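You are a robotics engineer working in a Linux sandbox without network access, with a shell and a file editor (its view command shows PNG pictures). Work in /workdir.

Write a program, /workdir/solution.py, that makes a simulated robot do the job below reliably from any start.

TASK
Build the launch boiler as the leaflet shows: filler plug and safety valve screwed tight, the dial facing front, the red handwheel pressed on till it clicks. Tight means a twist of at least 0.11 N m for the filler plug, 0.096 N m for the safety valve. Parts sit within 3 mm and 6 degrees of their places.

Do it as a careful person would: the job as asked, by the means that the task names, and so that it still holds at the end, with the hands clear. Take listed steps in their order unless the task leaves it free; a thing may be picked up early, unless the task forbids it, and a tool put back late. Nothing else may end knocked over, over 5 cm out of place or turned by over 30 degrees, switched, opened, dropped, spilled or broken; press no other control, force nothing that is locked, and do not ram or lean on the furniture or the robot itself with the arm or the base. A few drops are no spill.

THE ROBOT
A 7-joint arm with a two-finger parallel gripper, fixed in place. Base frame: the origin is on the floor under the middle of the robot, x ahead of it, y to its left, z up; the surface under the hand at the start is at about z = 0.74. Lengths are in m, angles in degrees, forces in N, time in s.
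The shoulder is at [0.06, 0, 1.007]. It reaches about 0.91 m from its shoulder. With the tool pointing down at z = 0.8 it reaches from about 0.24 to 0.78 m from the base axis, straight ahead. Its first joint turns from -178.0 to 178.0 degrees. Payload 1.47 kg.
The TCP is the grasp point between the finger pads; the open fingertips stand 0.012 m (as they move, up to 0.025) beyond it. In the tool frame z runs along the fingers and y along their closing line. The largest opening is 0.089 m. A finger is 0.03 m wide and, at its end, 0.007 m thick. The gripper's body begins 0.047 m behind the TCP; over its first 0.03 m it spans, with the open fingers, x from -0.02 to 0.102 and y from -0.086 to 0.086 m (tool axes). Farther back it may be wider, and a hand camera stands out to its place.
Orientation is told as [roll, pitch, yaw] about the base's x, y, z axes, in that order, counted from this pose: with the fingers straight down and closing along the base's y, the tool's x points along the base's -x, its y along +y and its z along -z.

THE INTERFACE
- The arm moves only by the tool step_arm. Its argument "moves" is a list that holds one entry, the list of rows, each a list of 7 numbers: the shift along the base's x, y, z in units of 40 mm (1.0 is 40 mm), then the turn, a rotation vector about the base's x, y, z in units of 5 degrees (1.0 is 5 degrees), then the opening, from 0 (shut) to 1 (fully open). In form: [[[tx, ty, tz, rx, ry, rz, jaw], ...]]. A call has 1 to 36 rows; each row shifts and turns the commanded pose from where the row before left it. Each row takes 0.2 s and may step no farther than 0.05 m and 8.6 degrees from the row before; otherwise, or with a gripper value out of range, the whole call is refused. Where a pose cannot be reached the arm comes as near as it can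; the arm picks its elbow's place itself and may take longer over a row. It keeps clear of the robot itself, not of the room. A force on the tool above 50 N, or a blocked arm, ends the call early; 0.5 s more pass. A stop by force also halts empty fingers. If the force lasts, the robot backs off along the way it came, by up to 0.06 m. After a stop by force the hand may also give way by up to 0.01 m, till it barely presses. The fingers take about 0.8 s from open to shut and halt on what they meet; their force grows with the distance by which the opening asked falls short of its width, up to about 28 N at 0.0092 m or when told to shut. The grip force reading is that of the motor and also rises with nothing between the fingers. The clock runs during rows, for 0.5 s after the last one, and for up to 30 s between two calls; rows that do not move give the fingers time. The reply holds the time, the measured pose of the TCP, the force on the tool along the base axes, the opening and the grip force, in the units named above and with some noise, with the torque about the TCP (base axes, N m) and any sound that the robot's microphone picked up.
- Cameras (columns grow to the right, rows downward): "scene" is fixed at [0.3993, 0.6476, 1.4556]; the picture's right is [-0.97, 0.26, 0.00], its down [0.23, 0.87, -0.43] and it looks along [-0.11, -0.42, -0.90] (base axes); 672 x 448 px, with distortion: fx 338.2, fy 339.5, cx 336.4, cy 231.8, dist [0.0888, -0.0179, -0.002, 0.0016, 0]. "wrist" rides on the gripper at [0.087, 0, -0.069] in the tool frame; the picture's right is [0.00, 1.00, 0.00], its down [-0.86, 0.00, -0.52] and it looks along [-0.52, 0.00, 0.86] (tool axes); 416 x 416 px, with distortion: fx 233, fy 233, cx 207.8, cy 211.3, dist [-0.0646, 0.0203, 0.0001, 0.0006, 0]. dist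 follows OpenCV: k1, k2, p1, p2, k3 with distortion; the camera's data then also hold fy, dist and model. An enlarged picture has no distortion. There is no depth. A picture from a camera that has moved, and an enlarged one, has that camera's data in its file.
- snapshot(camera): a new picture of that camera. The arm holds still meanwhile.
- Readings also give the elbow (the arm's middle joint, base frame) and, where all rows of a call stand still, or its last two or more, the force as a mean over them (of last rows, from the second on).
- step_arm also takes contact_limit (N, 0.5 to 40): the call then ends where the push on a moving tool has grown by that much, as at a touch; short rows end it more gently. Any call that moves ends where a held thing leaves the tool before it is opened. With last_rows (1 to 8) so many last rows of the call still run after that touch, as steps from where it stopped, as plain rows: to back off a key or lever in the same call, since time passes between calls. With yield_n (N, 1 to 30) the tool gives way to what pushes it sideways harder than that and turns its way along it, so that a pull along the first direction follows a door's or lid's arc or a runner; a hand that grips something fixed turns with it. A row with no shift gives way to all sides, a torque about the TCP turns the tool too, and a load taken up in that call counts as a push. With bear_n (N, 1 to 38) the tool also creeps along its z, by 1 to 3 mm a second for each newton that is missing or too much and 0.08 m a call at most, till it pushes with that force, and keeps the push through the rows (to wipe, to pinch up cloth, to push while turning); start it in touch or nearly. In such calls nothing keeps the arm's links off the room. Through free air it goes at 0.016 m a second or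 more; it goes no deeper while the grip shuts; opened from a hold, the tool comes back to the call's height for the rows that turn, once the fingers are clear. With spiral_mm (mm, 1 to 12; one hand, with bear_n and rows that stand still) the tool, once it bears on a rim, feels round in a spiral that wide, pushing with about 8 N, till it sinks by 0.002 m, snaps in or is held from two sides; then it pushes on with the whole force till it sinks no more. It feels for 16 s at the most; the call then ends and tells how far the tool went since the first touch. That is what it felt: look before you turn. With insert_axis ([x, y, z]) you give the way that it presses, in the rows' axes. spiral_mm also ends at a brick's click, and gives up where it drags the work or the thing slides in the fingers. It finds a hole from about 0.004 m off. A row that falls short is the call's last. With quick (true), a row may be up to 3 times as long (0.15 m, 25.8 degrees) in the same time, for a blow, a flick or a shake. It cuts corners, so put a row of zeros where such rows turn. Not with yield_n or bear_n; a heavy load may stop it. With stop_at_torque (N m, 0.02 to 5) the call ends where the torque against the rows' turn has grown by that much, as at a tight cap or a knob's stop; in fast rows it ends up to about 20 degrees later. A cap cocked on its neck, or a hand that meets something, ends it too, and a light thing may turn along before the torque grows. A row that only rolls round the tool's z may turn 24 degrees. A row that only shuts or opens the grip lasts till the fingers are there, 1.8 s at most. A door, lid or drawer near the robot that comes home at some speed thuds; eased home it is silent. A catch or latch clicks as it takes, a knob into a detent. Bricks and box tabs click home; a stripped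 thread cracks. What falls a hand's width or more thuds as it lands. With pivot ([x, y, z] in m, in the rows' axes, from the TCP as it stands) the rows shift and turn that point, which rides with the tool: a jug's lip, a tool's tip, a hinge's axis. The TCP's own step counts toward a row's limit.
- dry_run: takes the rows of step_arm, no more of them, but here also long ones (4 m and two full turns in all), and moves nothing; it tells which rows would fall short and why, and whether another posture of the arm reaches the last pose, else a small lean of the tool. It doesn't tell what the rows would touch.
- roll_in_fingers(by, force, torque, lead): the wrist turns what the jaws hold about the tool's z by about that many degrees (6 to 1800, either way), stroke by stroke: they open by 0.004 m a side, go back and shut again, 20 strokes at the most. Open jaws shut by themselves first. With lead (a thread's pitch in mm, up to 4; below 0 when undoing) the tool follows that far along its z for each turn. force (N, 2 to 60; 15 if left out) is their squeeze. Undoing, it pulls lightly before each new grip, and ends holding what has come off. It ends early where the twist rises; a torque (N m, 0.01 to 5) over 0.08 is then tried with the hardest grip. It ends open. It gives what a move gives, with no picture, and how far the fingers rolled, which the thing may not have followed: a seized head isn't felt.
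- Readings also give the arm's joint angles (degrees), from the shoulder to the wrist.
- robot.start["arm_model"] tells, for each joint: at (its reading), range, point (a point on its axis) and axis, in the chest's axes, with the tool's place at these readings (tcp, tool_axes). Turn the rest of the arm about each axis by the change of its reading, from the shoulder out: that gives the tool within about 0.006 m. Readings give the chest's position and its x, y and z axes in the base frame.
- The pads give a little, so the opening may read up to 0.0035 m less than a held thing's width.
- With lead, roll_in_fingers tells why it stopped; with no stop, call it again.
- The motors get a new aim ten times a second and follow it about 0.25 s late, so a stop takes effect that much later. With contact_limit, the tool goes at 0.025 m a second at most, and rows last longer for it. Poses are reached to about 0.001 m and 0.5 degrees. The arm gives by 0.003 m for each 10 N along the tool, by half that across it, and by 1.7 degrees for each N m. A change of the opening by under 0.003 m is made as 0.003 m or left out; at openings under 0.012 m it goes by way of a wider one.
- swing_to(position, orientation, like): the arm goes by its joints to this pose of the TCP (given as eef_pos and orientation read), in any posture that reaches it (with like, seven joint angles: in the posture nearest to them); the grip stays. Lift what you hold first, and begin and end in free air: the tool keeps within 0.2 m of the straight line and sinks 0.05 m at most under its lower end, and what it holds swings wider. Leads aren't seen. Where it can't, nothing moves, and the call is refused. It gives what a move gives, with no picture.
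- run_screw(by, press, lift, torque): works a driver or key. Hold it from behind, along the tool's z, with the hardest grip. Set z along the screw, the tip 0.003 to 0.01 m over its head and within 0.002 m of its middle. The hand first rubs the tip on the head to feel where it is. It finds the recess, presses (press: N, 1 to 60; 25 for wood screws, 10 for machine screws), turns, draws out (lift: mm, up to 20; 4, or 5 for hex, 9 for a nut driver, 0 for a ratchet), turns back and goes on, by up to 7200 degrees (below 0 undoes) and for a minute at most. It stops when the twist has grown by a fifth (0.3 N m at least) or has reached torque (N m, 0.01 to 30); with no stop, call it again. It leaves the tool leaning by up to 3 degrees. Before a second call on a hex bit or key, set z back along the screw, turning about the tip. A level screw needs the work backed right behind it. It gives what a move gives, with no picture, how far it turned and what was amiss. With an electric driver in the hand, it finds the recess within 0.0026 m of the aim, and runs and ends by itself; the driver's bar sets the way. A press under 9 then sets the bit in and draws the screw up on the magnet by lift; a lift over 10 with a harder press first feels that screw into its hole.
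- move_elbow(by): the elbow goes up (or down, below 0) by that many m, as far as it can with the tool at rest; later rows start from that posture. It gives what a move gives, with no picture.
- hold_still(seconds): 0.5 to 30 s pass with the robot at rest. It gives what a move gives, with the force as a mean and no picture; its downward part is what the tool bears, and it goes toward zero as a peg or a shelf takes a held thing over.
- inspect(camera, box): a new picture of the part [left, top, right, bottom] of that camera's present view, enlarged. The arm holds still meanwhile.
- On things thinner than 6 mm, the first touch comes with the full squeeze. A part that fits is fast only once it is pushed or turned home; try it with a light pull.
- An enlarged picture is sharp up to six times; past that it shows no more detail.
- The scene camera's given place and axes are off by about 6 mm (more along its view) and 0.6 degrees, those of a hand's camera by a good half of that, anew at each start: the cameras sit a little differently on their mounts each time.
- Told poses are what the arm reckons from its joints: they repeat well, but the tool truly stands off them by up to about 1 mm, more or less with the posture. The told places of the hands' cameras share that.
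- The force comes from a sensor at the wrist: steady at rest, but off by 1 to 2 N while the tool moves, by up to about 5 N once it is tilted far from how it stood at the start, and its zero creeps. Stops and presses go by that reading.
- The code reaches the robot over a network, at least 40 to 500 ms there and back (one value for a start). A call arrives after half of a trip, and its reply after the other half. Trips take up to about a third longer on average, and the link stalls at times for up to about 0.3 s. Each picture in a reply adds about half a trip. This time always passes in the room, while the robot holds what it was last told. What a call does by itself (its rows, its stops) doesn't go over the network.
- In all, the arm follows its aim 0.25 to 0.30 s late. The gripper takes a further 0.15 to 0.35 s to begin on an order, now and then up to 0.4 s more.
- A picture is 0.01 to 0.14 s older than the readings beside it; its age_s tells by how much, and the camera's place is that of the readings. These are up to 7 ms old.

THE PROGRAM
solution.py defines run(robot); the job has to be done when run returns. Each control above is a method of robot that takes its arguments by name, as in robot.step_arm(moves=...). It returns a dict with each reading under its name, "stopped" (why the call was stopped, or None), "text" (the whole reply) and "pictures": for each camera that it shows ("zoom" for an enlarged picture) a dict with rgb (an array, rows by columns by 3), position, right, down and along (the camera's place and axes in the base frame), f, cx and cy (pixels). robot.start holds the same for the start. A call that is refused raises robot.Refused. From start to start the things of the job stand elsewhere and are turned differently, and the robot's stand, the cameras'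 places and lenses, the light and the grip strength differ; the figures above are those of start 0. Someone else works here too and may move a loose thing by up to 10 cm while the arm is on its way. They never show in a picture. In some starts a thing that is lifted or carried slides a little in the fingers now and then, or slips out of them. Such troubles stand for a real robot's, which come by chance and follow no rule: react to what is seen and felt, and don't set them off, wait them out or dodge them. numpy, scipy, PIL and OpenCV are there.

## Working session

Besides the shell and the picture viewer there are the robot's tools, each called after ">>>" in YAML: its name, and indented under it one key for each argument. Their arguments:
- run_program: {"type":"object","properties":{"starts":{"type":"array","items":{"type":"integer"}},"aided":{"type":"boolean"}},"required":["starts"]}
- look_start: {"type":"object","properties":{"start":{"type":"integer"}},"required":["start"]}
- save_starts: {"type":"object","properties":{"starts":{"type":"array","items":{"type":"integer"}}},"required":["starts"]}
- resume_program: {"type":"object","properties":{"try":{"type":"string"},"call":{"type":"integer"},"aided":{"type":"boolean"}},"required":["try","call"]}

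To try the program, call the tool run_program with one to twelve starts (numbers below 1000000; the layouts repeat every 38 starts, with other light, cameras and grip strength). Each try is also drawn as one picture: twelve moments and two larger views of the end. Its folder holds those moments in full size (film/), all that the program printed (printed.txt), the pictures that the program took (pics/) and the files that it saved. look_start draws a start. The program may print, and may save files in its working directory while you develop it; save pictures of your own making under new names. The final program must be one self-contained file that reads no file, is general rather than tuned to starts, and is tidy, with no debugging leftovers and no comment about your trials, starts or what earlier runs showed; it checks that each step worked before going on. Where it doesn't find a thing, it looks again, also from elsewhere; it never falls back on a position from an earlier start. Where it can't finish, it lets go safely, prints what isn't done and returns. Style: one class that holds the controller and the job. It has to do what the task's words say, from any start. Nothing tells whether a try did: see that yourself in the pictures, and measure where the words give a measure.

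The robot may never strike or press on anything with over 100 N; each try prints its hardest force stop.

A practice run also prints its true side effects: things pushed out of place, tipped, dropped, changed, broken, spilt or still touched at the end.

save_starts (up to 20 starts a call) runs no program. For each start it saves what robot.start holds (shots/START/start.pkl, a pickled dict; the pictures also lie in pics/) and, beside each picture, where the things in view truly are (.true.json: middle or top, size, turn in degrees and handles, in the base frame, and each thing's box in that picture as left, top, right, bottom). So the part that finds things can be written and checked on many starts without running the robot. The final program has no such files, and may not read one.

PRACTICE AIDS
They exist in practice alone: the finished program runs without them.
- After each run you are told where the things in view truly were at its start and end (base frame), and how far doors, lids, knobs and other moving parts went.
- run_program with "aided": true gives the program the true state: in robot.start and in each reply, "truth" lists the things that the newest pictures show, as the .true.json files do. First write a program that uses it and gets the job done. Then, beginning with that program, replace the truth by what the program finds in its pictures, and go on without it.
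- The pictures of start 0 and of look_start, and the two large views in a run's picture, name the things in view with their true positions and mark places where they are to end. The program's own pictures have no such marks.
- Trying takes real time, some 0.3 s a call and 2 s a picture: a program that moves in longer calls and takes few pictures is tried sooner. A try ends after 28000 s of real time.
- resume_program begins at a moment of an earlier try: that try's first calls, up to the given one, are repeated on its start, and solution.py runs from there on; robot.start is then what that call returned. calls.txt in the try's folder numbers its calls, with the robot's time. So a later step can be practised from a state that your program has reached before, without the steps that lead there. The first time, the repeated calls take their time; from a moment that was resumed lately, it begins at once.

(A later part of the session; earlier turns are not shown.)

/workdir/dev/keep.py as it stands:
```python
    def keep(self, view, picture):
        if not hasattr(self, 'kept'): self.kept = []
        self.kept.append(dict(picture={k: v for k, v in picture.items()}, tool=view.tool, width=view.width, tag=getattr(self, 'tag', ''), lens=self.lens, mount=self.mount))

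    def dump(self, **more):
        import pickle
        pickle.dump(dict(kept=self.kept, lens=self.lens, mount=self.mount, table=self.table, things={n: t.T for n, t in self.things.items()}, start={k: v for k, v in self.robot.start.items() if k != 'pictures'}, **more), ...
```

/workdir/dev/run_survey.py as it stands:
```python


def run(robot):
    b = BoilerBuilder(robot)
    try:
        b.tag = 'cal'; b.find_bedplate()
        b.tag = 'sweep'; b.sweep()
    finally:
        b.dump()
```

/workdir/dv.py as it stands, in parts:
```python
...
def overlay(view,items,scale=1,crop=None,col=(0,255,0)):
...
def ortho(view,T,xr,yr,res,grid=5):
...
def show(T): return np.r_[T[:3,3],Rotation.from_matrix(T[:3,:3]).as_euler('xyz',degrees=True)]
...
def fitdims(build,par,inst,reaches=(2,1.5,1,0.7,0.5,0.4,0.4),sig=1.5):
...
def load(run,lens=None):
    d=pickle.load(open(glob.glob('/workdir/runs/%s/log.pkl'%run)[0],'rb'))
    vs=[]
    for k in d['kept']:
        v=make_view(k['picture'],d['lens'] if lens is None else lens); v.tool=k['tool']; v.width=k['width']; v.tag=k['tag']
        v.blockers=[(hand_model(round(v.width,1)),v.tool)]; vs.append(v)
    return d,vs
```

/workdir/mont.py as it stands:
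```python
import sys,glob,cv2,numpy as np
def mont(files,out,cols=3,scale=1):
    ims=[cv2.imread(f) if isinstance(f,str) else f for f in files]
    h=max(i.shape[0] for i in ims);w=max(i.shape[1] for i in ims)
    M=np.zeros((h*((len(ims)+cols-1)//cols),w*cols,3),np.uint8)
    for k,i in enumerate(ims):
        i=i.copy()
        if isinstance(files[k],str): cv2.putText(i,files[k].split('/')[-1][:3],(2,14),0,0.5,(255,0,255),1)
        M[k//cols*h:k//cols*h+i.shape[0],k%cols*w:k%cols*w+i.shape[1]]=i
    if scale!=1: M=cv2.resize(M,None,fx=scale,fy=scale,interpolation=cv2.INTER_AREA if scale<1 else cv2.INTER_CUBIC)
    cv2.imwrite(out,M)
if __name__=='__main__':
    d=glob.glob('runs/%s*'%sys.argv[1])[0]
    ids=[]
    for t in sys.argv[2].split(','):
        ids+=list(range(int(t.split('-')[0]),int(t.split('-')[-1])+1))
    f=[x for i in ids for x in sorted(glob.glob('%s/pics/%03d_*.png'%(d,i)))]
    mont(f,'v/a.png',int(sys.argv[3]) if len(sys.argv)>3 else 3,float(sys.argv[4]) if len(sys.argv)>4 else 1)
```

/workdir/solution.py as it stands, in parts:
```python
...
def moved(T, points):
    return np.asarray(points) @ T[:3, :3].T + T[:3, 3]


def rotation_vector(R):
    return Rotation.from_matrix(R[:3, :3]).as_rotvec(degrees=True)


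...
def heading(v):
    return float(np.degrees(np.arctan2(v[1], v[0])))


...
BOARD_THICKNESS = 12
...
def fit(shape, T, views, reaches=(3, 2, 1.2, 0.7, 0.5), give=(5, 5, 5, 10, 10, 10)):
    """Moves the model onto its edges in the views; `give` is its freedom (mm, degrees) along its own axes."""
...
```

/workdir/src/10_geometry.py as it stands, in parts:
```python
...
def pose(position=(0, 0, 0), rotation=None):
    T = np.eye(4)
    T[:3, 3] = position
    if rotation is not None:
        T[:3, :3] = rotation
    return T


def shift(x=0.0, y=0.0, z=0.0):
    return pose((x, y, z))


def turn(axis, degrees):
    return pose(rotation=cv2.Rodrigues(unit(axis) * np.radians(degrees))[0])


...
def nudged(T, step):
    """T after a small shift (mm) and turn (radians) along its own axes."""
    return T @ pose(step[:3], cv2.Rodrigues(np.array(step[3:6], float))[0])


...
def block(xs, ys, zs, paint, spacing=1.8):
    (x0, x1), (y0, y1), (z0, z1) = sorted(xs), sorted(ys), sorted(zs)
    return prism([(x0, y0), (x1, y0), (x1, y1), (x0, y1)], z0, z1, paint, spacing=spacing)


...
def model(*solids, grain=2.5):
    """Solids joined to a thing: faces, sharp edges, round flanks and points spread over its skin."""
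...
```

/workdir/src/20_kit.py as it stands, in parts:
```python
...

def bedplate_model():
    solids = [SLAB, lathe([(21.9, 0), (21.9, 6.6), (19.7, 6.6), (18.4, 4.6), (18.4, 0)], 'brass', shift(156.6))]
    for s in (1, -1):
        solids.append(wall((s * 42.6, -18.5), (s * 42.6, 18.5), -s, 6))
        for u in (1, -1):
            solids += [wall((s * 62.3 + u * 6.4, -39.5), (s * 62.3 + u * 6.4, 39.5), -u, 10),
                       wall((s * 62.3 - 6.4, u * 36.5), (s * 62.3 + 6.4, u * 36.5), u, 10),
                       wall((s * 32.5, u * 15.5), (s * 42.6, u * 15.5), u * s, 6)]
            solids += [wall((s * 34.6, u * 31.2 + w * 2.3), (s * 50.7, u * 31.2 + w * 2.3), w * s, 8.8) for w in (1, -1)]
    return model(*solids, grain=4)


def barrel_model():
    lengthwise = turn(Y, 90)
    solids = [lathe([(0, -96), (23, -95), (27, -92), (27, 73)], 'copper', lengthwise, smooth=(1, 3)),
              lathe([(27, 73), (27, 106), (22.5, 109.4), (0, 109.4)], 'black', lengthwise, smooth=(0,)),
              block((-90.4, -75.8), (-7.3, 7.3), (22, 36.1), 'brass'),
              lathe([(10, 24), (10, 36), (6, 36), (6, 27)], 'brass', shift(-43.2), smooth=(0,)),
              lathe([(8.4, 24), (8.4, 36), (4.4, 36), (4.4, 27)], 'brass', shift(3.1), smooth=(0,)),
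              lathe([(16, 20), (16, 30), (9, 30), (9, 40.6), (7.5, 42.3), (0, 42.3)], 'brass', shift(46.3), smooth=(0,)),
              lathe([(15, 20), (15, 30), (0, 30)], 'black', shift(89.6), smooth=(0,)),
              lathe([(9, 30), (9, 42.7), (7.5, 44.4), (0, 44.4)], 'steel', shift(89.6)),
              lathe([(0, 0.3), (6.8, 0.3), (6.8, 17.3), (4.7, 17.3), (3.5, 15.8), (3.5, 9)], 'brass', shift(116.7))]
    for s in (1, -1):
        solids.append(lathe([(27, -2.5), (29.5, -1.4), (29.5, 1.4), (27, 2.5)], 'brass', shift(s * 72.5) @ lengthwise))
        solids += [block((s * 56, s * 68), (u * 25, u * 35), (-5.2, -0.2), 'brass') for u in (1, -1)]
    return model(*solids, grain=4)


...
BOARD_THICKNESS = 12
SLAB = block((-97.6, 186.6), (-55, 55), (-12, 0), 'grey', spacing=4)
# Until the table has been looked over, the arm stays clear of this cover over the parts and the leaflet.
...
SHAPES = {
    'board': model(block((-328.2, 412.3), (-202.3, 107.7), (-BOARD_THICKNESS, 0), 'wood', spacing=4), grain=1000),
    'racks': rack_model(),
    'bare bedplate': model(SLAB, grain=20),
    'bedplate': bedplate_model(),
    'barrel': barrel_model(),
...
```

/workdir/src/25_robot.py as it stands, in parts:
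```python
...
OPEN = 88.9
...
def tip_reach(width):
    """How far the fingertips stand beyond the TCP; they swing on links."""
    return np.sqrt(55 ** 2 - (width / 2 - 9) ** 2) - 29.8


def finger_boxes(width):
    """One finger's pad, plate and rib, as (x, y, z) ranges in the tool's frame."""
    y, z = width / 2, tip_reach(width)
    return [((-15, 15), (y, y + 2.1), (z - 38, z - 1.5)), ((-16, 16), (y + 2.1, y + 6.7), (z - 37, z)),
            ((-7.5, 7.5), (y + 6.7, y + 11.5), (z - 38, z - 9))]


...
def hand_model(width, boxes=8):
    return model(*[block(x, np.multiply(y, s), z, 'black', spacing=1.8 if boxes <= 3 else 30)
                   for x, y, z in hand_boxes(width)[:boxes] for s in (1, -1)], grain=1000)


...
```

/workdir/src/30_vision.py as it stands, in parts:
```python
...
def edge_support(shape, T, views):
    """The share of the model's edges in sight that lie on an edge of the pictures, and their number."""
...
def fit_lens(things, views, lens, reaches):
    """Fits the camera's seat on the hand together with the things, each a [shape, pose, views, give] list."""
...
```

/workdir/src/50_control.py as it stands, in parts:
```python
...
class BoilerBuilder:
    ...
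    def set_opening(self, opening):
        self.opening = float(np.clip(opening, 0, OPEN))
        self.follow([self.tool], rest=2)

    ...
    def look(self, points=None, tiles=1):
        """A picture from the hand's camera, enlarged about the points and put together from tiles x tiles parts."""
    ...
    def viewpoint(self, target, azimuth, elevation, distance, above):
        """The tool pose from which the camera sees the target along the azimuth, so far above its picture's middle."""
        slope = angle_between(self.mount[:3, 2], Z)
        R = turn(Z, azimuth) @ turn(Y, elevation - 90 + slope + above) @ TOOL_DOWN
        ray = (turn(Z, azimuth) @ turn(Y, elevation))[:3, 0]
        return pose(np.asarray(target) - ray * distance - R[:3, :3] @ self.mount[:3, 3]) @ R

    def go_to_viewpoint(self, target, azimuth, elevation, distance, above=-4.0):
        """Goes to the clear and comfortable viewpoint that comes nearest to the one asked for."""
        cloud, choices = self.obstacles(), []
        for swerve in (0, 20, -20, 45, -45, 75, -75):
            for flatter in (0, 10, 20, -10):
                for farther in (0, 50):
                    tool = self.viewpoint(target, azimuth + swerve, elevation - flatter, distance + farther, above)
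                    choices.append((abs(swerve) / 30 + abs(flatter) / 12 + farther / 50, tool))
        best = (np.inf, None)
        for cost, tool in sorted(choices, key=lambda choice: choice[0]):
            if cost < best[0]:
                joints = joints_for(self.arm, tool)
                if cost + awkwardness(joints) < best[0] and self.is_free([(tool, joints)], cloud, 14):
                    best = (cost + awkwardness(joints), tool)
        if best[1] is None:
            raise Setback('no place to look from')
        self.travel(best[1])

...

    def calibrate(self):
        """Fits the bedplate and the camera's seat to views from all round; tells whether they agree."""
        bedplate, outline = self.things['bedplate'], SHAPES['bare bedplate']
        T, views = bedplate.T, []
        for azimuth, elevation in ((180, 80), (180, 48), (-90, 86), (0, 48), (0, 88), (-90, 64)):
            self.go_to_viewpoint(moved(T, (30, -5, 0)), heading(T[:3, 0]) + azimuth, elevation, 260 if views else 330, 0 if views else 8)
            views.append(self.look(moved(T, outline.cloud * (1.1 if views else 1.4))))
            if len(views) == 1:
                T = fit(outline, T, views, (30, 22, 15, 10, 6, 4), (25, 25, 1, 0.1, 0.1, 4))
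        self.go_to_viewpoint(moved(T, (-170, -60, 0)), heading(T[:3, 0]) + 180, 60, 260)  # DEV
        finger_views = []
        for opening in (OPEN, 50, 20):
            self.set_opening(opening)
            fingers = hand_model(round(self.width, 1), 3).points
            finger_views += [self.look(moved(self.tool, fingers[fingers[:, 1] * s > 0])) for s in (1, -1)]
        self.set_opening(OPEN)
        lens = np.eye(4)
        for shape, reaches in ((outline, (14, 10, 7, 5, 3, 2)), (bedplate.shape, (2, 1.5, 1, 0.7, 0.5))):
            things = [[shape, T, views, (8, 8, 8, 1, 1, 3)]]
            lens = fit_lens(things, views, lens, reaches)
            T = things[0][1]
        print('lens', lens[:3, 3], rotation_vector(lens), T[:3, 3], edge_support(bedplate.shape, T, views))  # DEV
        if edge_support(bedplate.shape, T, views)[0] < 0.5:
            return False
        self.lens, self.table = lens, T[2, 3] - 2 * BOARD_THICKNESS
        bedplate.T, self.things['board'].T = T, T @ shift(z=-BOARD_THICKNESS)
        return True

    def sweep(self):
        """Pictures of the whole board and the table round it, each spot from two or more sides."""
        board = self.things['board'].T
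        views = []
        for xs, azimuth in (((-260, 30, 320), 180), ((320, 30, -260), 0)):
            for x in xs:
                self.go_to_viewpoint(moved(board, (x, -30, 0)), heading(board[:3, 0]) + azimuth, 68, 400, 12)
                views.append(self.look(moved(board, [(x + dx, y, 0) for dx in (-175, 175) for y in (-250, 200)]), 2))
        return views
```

View /workdir/v/a.png

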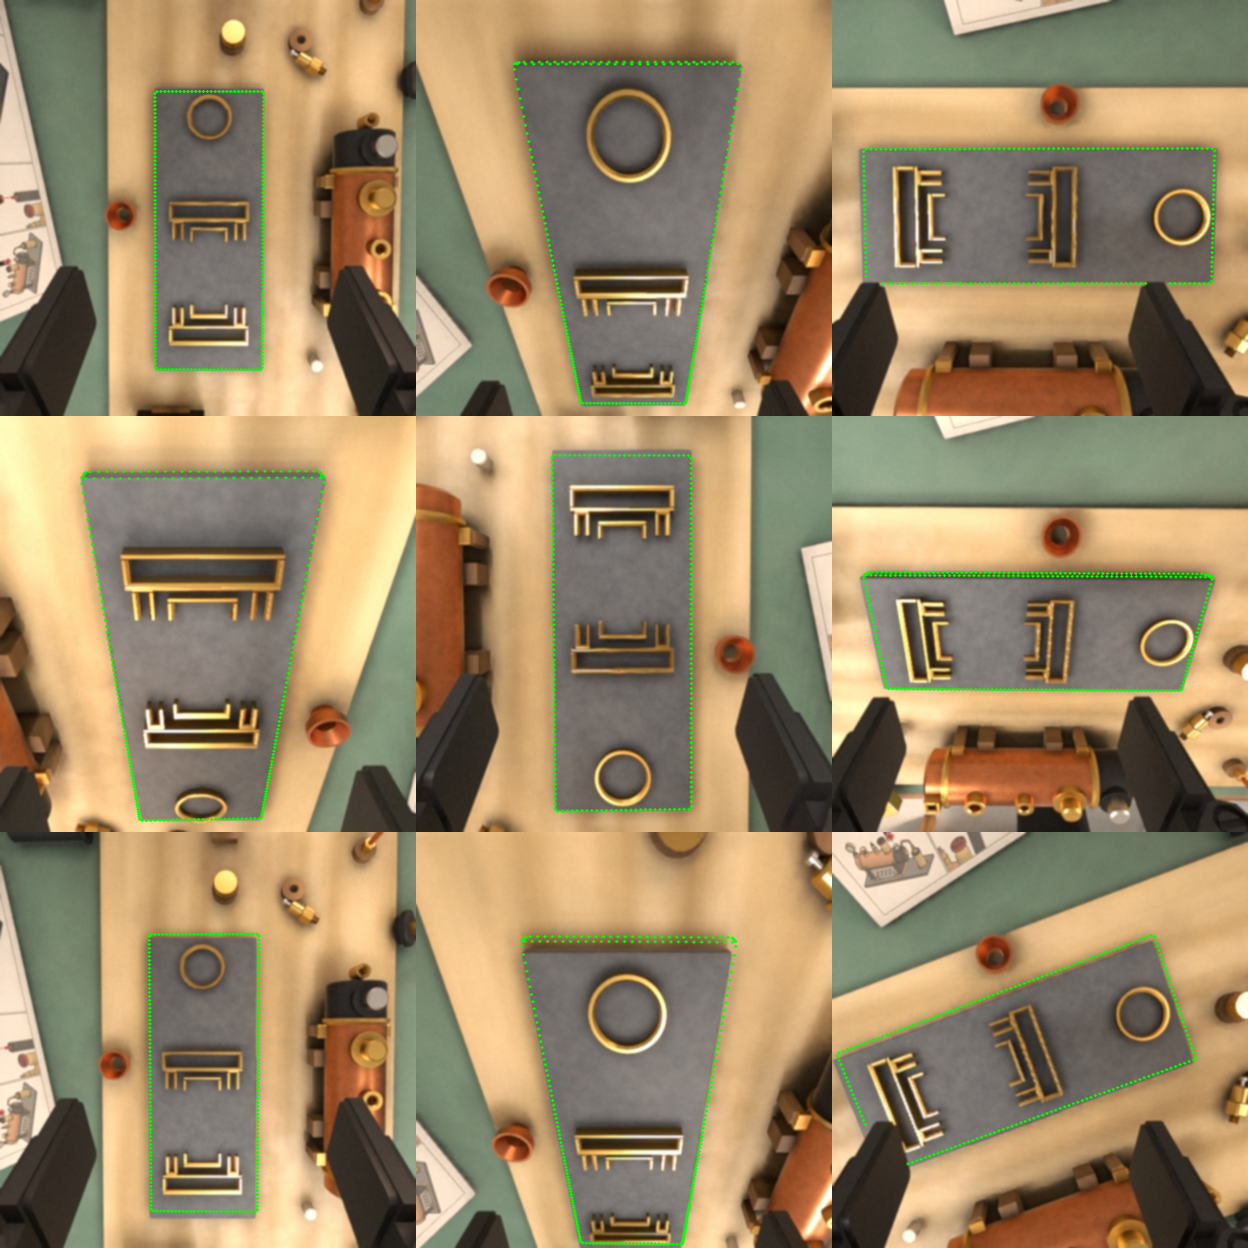

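```bash
cd /workdir && cat > t1.py <<'E'
from dv import *
sh=SHAPES['bedplate']
def inner():
    import inspect as I
    global SLAB
    return None
src=open('src/20_kit.py').read()
exec(src[src.index('def bedplate_model'):src.index('def barrel_model')].replace('[SLAB, lathe','[lathe').replace('bedplate_model','sockets_model'))
sk=sockets_model()
ims=[]
for run,sl,T0 in (('011_start31',slice(13,19),pose((593.5,119.4,764))@turn(Z,-90)),('011_start5',slice(13,19),pose((407.3,501.8,764))@turn(Z,-45))):
    d,vs=load(run,np.eye(4)); views=vs[sl]
    best=[]
    for dx in (-4,-2,0,2,4):
      for dz in (-4,0,4):
        for v in views: v.T=v.told@(shift(4.3,-1.4,6.9) if '5'==run[-1] else shift(0,-2,0))
        th=[[sk,T0@shift(dx,0,dz),views,(8,8,8,1,1,3)]]
        lens=fit_lens(th,views,shift(4.3,-1.4,6.9) if '5'==run[-1] else shift(0,-2,0),(3,2,1.5,1,.7))
        best.append((edge_support(sk,th[0][1],views)[0],dx,dz,lens,th[0][1]))
    best.sort(key=lambda b:-b[0]); print([(round(float(b[0]),2),b[1],b[2]) for b in best])
    _,_,_,lens,T=best[0]; print(show(lens),show(T))
    for v in views: v.T=v.told@lens
    ims+=[ortho(views[4],T,(-115,-65),(-60,60),4),ortho(views[0],T,(160,210),(-60,60),4),overlay(views[2],[(sh,T)],1.15)]
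mont([np.hstack([ims[0],ims[1]]),ims[2],np.hstack([ims[3],ims[4]]),ims[5]],'v/a.png',2)
E
python3 t1.py
```

```text
[(0.39, 2, -4), (0.39, 2, 0), (0.39, 2, 4), (0.36, 4, 0), (0.35, 4, 4), (0.34, 0, 0), (0.34, 0, 4), (0.31, 4, -4), (0.31, 0, -4), (0.31, -2, 0), (0.29, -2, 4), (0.27, -4, -4), (0.26, -2, -4), (0.26, -4, 0), (0.25, -4, 4)]
[-0.19 -1.27  0.6   0.39  0.23 -0.49] [592.8  117.43 759.22   0.06  -0.07 -89.41]
[(0.58, 0, 0), (0.53, 0, 4), (0.49, -2, 0), (0.42, 2, 4), (0.41, 0, -4), (0.41, 2, 0), (0.4, -2, 4), (0.38, 2, -4), (0.38, -2, -4), (0.36, -4, 0), (0.36, 4, 0), (0.35, 4, 4), (0.35, -4, -4), (0.33, -4, 4), (0.32, 4, -4)]
[ 3.9  -2.04  7.36 -0.13  0.13  0.26] [407.21 501.97 764.46  -0.25   0.21 -44.97]
```

View /workdir/v/a.png

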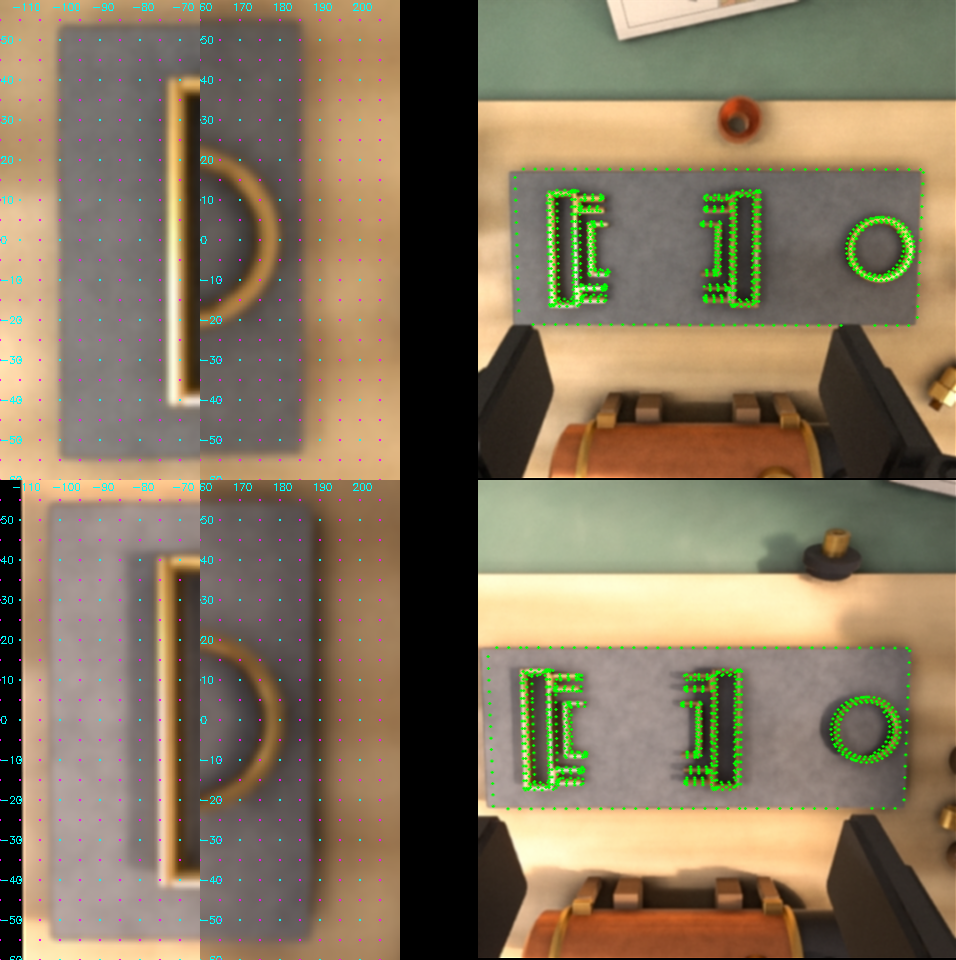

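```bash
cd /workdir && sed -i 's/(-97.6, 186.6)/(-102.3, 186.6)/' src/20_kit.py && cat > t1.py <<'E'
from dv import *
sh=SHAPES['bedplate']; o=SHAPES['bare bedplate']
ims=[]
for run,sls,T0 in (('011_start31',[slice(12*k,12*k+6) for k in (0,)]+[slice(13*k,13*k+6) for k in range(1,5)],pose((593.5,119.4,764))@turn(Z,-90)),('011_start5',[slice(0,6),slice(13,19)],pose((407.3,501.8,764))@turn(Z,-45))):
  for sl in sls:
    d,vs=load(run,np.eye(4)); views=vs[sl]
    T=T0@shift(3,2,0); lens=np.eye(4)
    for shape,reaches in ((o,(14,10,7,5,3,2)),(sh,(2,1.5,1,.7,.5))):
        th=[[shape,T,views,(8,8,8,1,1,3)]]; lens=fit_lens(th,views,lens,reaches); T=th[0][1]
        print(show(lens),show(T),'%.2f'%edge_support(shape,T,views)[0])
    if sl.start==0: ims+=[overlay(v,[(sh,T)]) for v in views]
mont(ims,'v/a.png',4,0.8)
E
python3 t1.py
```

```text
[-0.1  -1.53 -3.28  0.5   0.28 -0.14] [593.19 117.09 761.17  -0.43   0.02 -89.6 ] 0.88
[ 0.69 -1.81 -2.73  0.46  0.12 -0.21] [593.25 117.06 761.2   -0.76   0.25 -89.58] 0.49
[ 0.25 -0.98 -6.29  0.57  0.23 -0.17] [592.93 116.81 763.9    0.83   0.03 -89.6 ] 0.91
[ 0.33 -2.65 -6.19  0.28  0.19 -0.16] [593.1  117.   764.86   0.02  -0.02 -89.66] 0.56
[-0.38 -0.91 -6.25  0.58  0.31 -0.24] [592.9  116.96 763.64   0.96   0.05 -89.51] 0.89
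[ 0.14 -2.21 -6.28  0.36  0.21 -0.09] [593.22 117.07 764.91  -0.21   0.06 -89.72] 0.56
[ 0.2  -0.8  -6.13  0.63  0.23 -0.07] [592.99 116.73 763.63   0.94   0.12 -89.67] 0.88
[ 0.59 -2.16 -6.16  0.42  0.15  0.01] [593.29 116.92 764.75  -0.11   0.14 -89.78] 0.56
[ 0.26 -0.66 -6.4   0.62  0.24 -0.17] [593.   116.7  763.99   0.93   0.05 -89.6 ] 0.91
[ 0.5  -1.79 -6.48  0.45  0.17 -0.19] [593.24 116.85 765.15  -0.19   0.13 -89.63] 0.56
[ 4.01 -1.39  8.33 -0.1   0.09  0.01] [407.4  500.97 763.15   0.78   0.2  -44.73] 0.87
[ 3.76 -1.19  7.54 -0.01  0.13  0.06] [407.17 501.53 764.08   0.19   0.21 -44.73] 0.60
[ 4.06 -1.38  7.9  -0.09  0.07  0.2 ] [407.21 501.31 763.53   0.94   0.11 -44.91] 0.87
[ 4.16 -1.5   7.44 -0.06  0.06  0.3 ] [407.16 501.89 764.34   0.28   0.22 -45.03] 0.62
```

View /workdir/v/a.png

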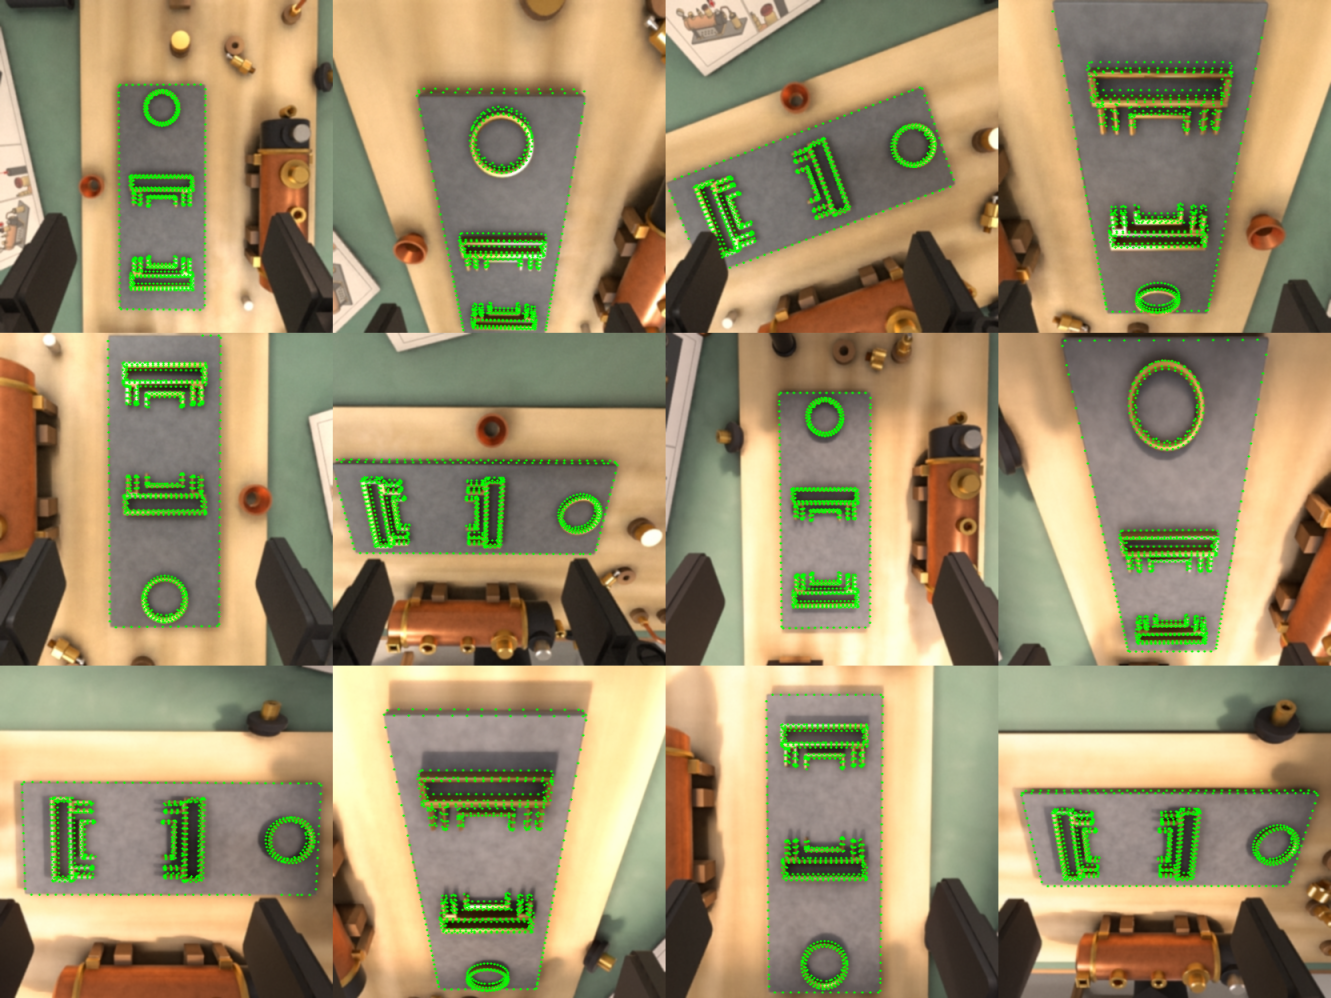

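```bash
cd /workdir && cat > t1.py <<'E'
from dv import *
ims=[]
for run,sl,lens in (('011_start31',slice(19,25),nudged(np.eye(4),[0.3,-2.2,-6.2,*np.radians([.38,.19,-.1])])),('011_start5',slice(19,25),nudged(np.eye(4),[4.0,-1.4,7.5,*np.radians([-.03,.1,.2])]))):
    d,vs=load(run,lens)
    for v in vs[sl]:
        v.blockers=[]; v.rgb=255*(v.rgb/255)**0.55
        ims.append(overlay(v,[(hand_model(round(v.width,1),3),v.tool)]))
    print([v.width for v in vs[sl]])
mont(ims,'v/a.png',4,0.85)
E
python3 t1.py
```

```text
[88.8, 88.8, 50.1, 50.1, 20.1, 20.1]
[88.8, 88.8, 49.9, 49.9, 20.0, 20.0]
```

View /workdir/v/a.png

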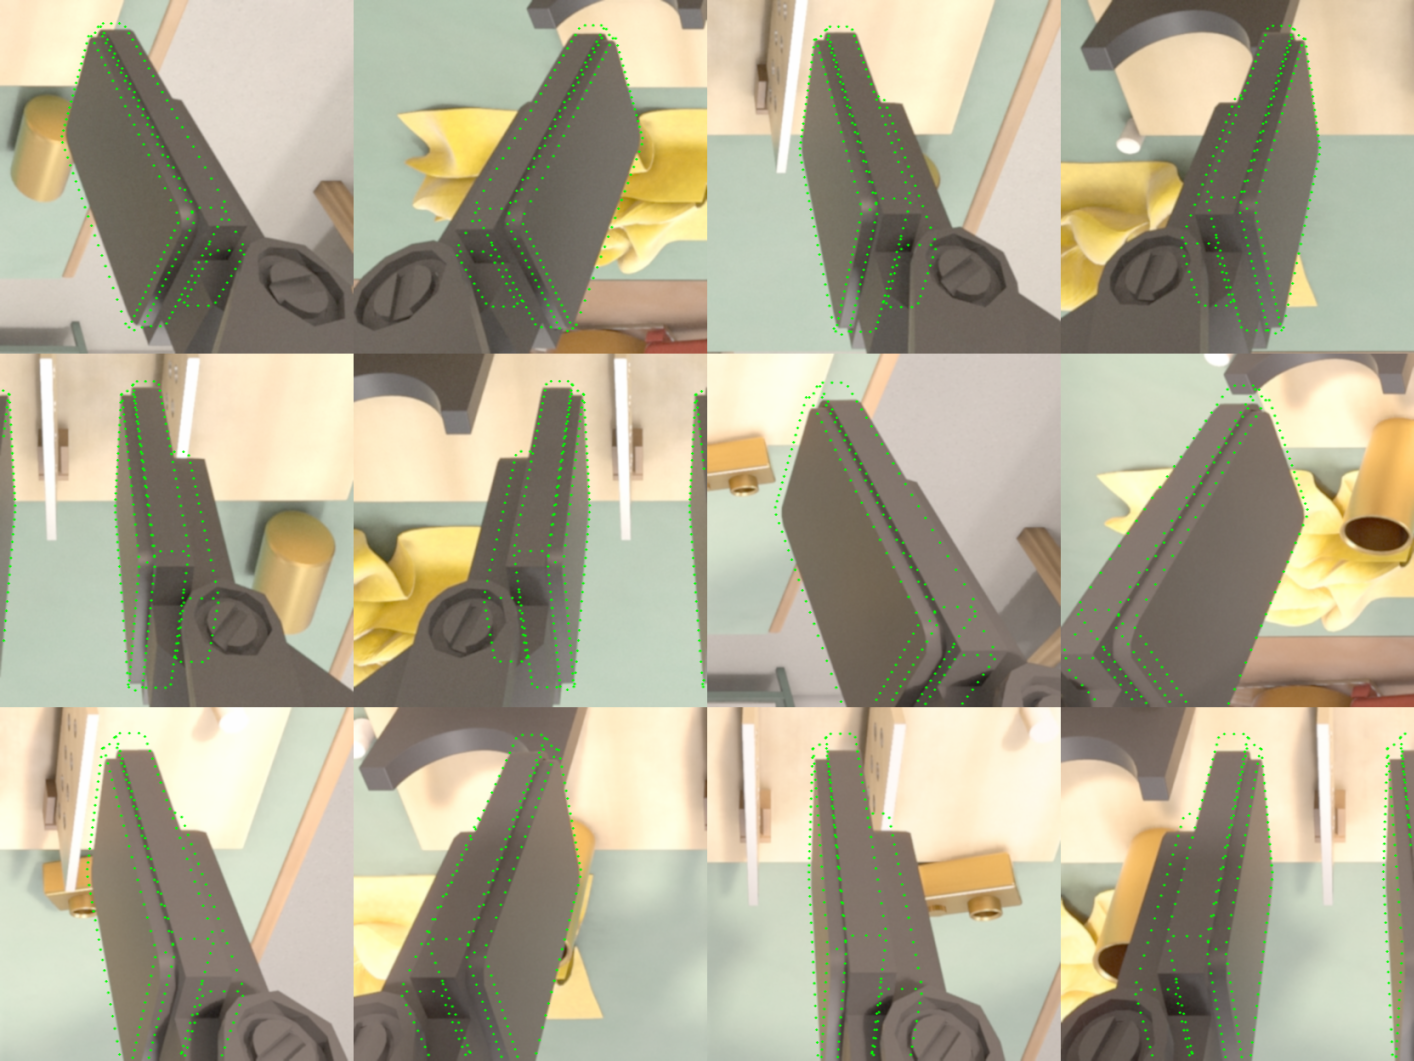

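```bash
cd /workdir && cat > m9.py <<'E'
from dv import *
sh=SHAPES['bedplate']
def finger(p): return model(block((-p.px,p.px),(p.py,p.pt),(-p.pl,-p.pz),'black',1.0),block((-p.qx,p.qx),(p.pt,p.qt),(-p.ql,-p.qz),'black',1.0),block((-p.rx,p.rx),(p.qt,p.rt),(-33,-p.rz),'black',1.0),grain=100)
par=dict(px=15,py=0,pt=2.1,pl=39,pz=2.2,qx=16,qt=6.7,ql=39,qz=0.7,rx=9,rt=12,rz=10)
runs=[]
for run,k,lens,T in (('011_start31',13,nudged(np.eye(4),[0.3,-2.2,-6.2,*np.radians([.38,.19,-.1])]),pose((593.2,117,764.5))@turn(Z,-89.7)),('011_start5',13,nudged(np.eye(4),[4.0,-1.4,7.5,*np.radians([-.03,.1,.2])]),pose((407.2,501.8,764.2))@turn(Z,-45))):
    d,vs=load(run,lens); fv=vs[k+6:k+12]
    for v in fv: v.blockers=[(model(*[block(x,np.multiply(y,s),z,'black',30) for x,y,z in [((-19,19),(v.width/2+5,v.width/2+25),(tip_reach(v.width)-70,tip_reach(v.width)-38))] for s in (1,-1)],grain=100),v.tool)]
    runs.append(dict(lens=lens,T=T,bv=vs[k:k+6],fv=fv))
def fT(v,s): return v.tool@turn(Z,0 if s>0 else 180)@shift(0,v.width/2,tip_reach(v.width))
import io,contextlib
F=finger(SimpleNamespace(**par))
for it in range(4):
    inst=[]
    for r in runs:
        th=[[sh,r['T'],r['bv'],(8,8,8,1,1,3)]]+[[F,fT(v,s),[v],(1e-3,)*6] for v,s in zip(r['fv'],(1,-1)*3)]
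        r['lens']=fit_lens(th,r['bv']+r['fv'],r['lens'],(2,1.2,.7,.5) if it==0 else (.7,.5)); r['T']=th[0][1]
        print(show(r['lens']),show(r['T']),'%.2f'%edge_support(sh,r['T'],r['bv'])[0])
        inst+=[[fT(v,s),[v],(1e-3,)*6] for v,s in zip(r['fv'],(1,-1)*3)]
    buf=io.StringIO()
    with contextlib.redirect_stdout(buf): F=fitdims(finger,par,inst,(1.5,1,.7,.5,.4))
    print(buf.getvalue()); par={a.split('=')[0]:float(a.split('=')[1].strip('?')) for a in buf.getvalue().split('|')[0].split()}
ims=[]
for T,(v,),_ in inst:
    v.rgb=255*(v.rgb/255)**0.55; ims.append(overlay(v,[(F,T)]))
mont(ims,'v/a.png',4,0.85)
E
python3 m9.py
```

```text
[ 0.57 -0.76 -5.75  0.67  0.13  0.03] [593.21 116.85 764.89   0.01   0.24 -89.85] 0.53
[ 3.81 -1.77  8.63 -0.07  0.11  0.33] [407.2  501.82 763.75   0.44   0.27 -45.03] 0.59
px=14.7 py=-0.0 pt=2.1 pl=39.1 pz=2.0 qx=15.5 qt=7.0 ql=39.1 qz=0.7 rx=9.6? rt=12.3 rz=10.0? | sup [0.81, 0.82, 0.82, 0.8, 0.85, 0.85, 0.85, 0.87, 0.82, 0.89, 0.85, 0.86]

[ 0.64 -0.55 -5.72  0.71  0.12  0.19] [593.29 116.77 764.88   0.04   0.28 -90.  ] 0.52
[ 3.82 -1.84  8.61 -0.09  0.1   0.34] [407.16 501.82 763.73   0.59   0.26 -45.03] 0.59
px=14.6 py=-0.0 pt=2.0 pl=39.1 pz=2.0 qx=15.6 qt=6.9 ql=39.1 qz=0.8? rx=7.9 rt=13.7 rz=9.6? | sup [0.85, 0.84, 0.86, 0.85, 0.89, 0.89, 0.88, 0.91, 0.88, 0.88, 0.89, 0.91]

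[ 0.68 -0.54 -5.73  0.71  0.12  0.24] [593.32 116.72 764.88   0.09   0.31 -90.05] 0.52
[ 3.82 -1.89  8.59 -0.11  0.09  0.31] [407.09 501.81 763.72   0.61   0.24 -45.  ] 0.58
px=14.5 py=-0.0 pt=2.0 pl=39.1 pz=2.1 qx=15.7 qt=6.9 ql=39.2 qz=0.8 rx=7.7 rt=13.8 rz=9.5? | sup [0.84, 0.84, 0.86, 0.83, 0.89, 0.89, 0.88, 0.9, 0.88, 0.88, 0.9, 0.91]

[ 0.68 -0.56 -5.74  0.7   0.12  0.25] [593.33 116.7  764.89   0.12   0.32 -90.05] 0.53
[ 3.82 -1.89  8.56 -0.11  0.09  0.31] [407.05 501.81 763.71   0.59   0.23 -44.98] 0.58
px=14.5 py=-0.0 pt=2.0 pl=39.2 pz=2.1 qx=15.7 qt=6.9 ql=39.2 qz=0.9 rx=7.7 rt=13.8 rz=9.5? | sup [0.85, 0.84, 0.86, 0.83, 0.89, 0.89, 0.88, 0.9, 0.88, 0.87, 0.9, 0.91]
```

View /workdir/v/a.png

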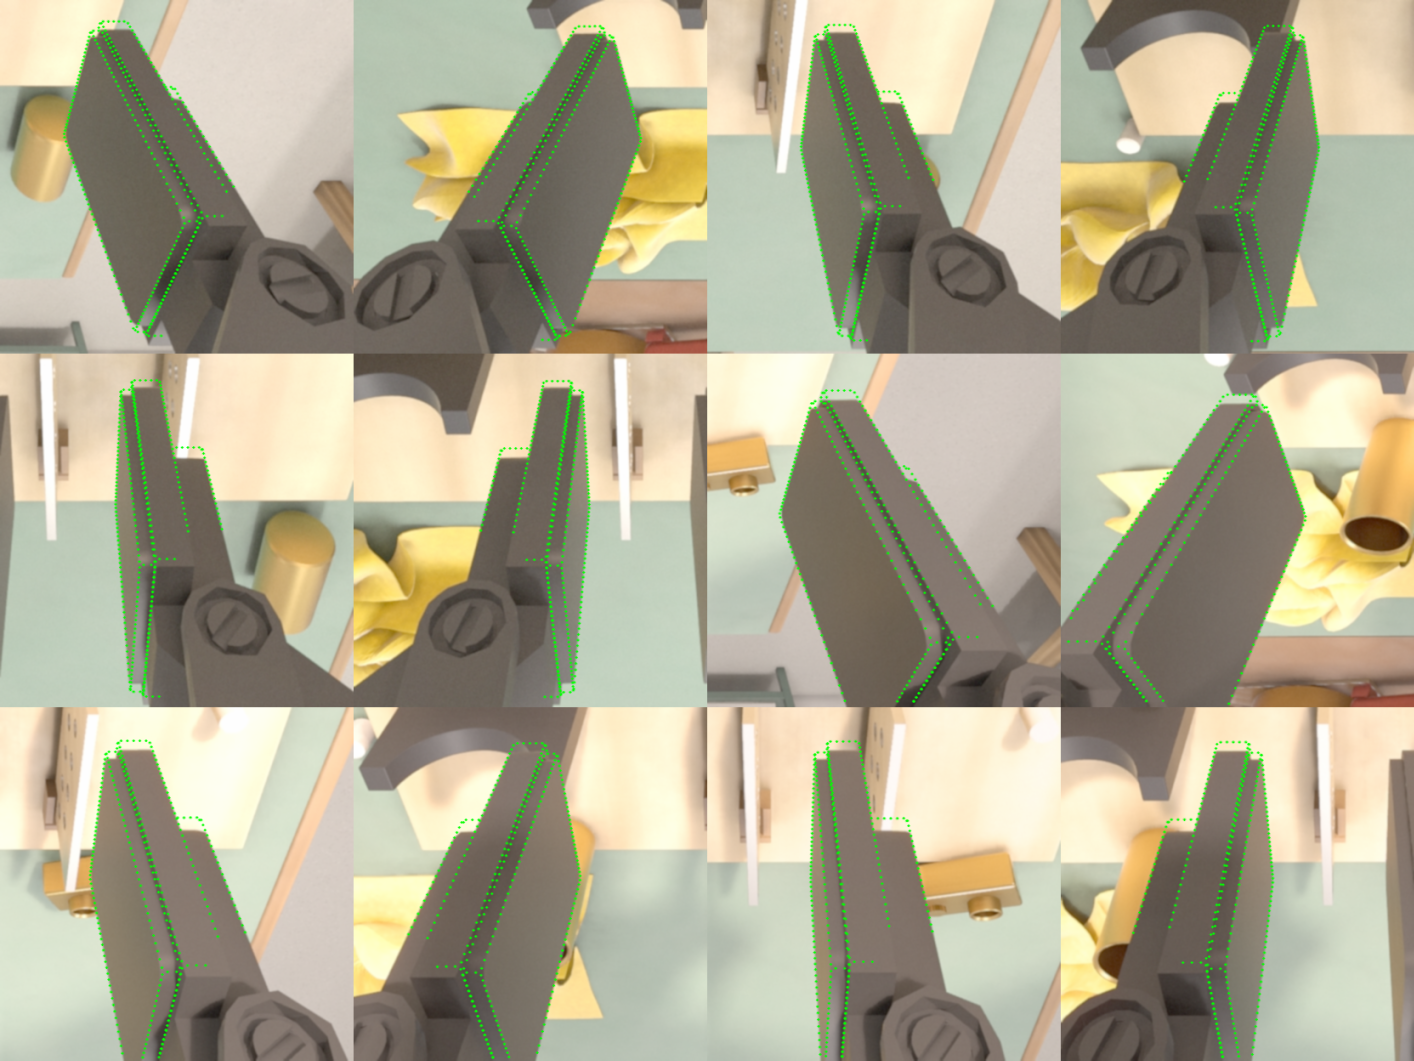

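```bash
cd /workdir && python3 - <<'E'
s=open('src/25_robot.py').read()
s=s.replace('''    return [((-15, 15), (y, y + 2.1), (z - 38, z - 1.5)), ((-16, 16), (y + 2.1, y + 6.7), (z - 37, z)),
            ((-7.5, 7.5), (y + 6.7, y + 11.5), (z - 38, z - 9))]''','''    return [((-14.5, 14.5), (y, y + 2), (z - 39.2, z - 2.1)), ((-15.7, 15.7), (y + 2, y + 6.9), (z - 41, z)),
            ((-7.7, 7.7), (y + 6.9, y + 13.8), (z - 38, z - 11))]''')
open('src/25_robot.py','w').write(s)
s=open('src/50_control.py').read()
s=s.replace('elevation - 90 + slope + above','elevation - 90 + slope - above').replace('above=-4.0','above=6.0')
i=s.index('    def calibrate(self)'); j=s.index('    def sweep(self)')
s=s[:i]+'''    def calibrate(self):
        """Fits the camera's seat to views of the fingers and from all round the bedplate; tells whether they agree."""
        bedplate, slab = self.things['bedplate'], SHAPES['bare bedplate']
        T, views, close_views, fingers = bedplate.T, [], [], []
        for azimuth, elevation in ((180, 80), (180, 48), (-90, 86), (0, 48), (0, 88), (-90, 64)):
            self.go_to_viewpoint(moved(T, (30, -5, 0)), heading(T[:3, 0]) + azimuth, elevation, 270 if views else 350)
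            views.append(self.look(moved(T, slab.cloud * (1.1 if views else 1.4))))
            if len(views) == 1:
                fits = [fit(slab, T @ shift(x, y), views, (16, 11, 7, 4, 2), (25, 25, 1, 0.1, 0.1, 4))
                        for x in (-16, 0, 16) for y in (-16, 0, 16)]
                T = max(fits, key=lambda T: edge_support(slab, T, views)[0])
            close_views.append(self.look(moved(T, [(x, y, 5) for x in (-80, 80) for y in (-45, 45)])))
        for opening in (30, OPEN):
            self.set_opening(opening)
            shape = hand_model(round(self.width, 1), 3)
            view = self.look(moved(self.tool, shape.cloud), 1 + (opening == OPEN))
            view.blockers = []
            fingers.append([shape, view.tool, [view], (1e-3,) * 6])
        every = views + close_views + [finger[2][0] for finger in fingers]
        things = [[slab, T, views, (8, 8, 0.01, 0.01, 0.01, 3)]]
        lens = fit_lens(things, every, np.eye(4), (14, 10, 7, 5, 3, 2))
        things += fingers
        lens = fit_lens(things, every, lens, (4, 3, 2, 1.5, 1))
        things[0] = [bedplate.shape, things[0][1], views + close_views, (8, 8, 8, 0.01, 0.01, 3)]
        lens = fit_lens(things, every, lens, (1.5, 1, 0.7, 0.5))
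        T = things[0][1]
        support = [edge_support(*thing[:3])[0] for thing in things]
        print('lens', lens[:3, 3].round(1), rotation_vector(lens).round(2), T[:3, 3].round(1), np.round(support, 2))  # DEV
        if min(support) < 0.45:
            return False
        self.lens, self.table = lens, T[2, 3] - 2 * BOARD_THICKNESS
        bedplate.T, self.things['board'].T = T, T @ shift(z=-BOARD_THICKNESS)
        return True

'''+s[j:]
open('src/50_control.py','w').write(s)
E
cat src/*.py dev/keep.py dev/run_survey.py > solution.py && python3 -c "import solution"
```

```text
(no output)
```

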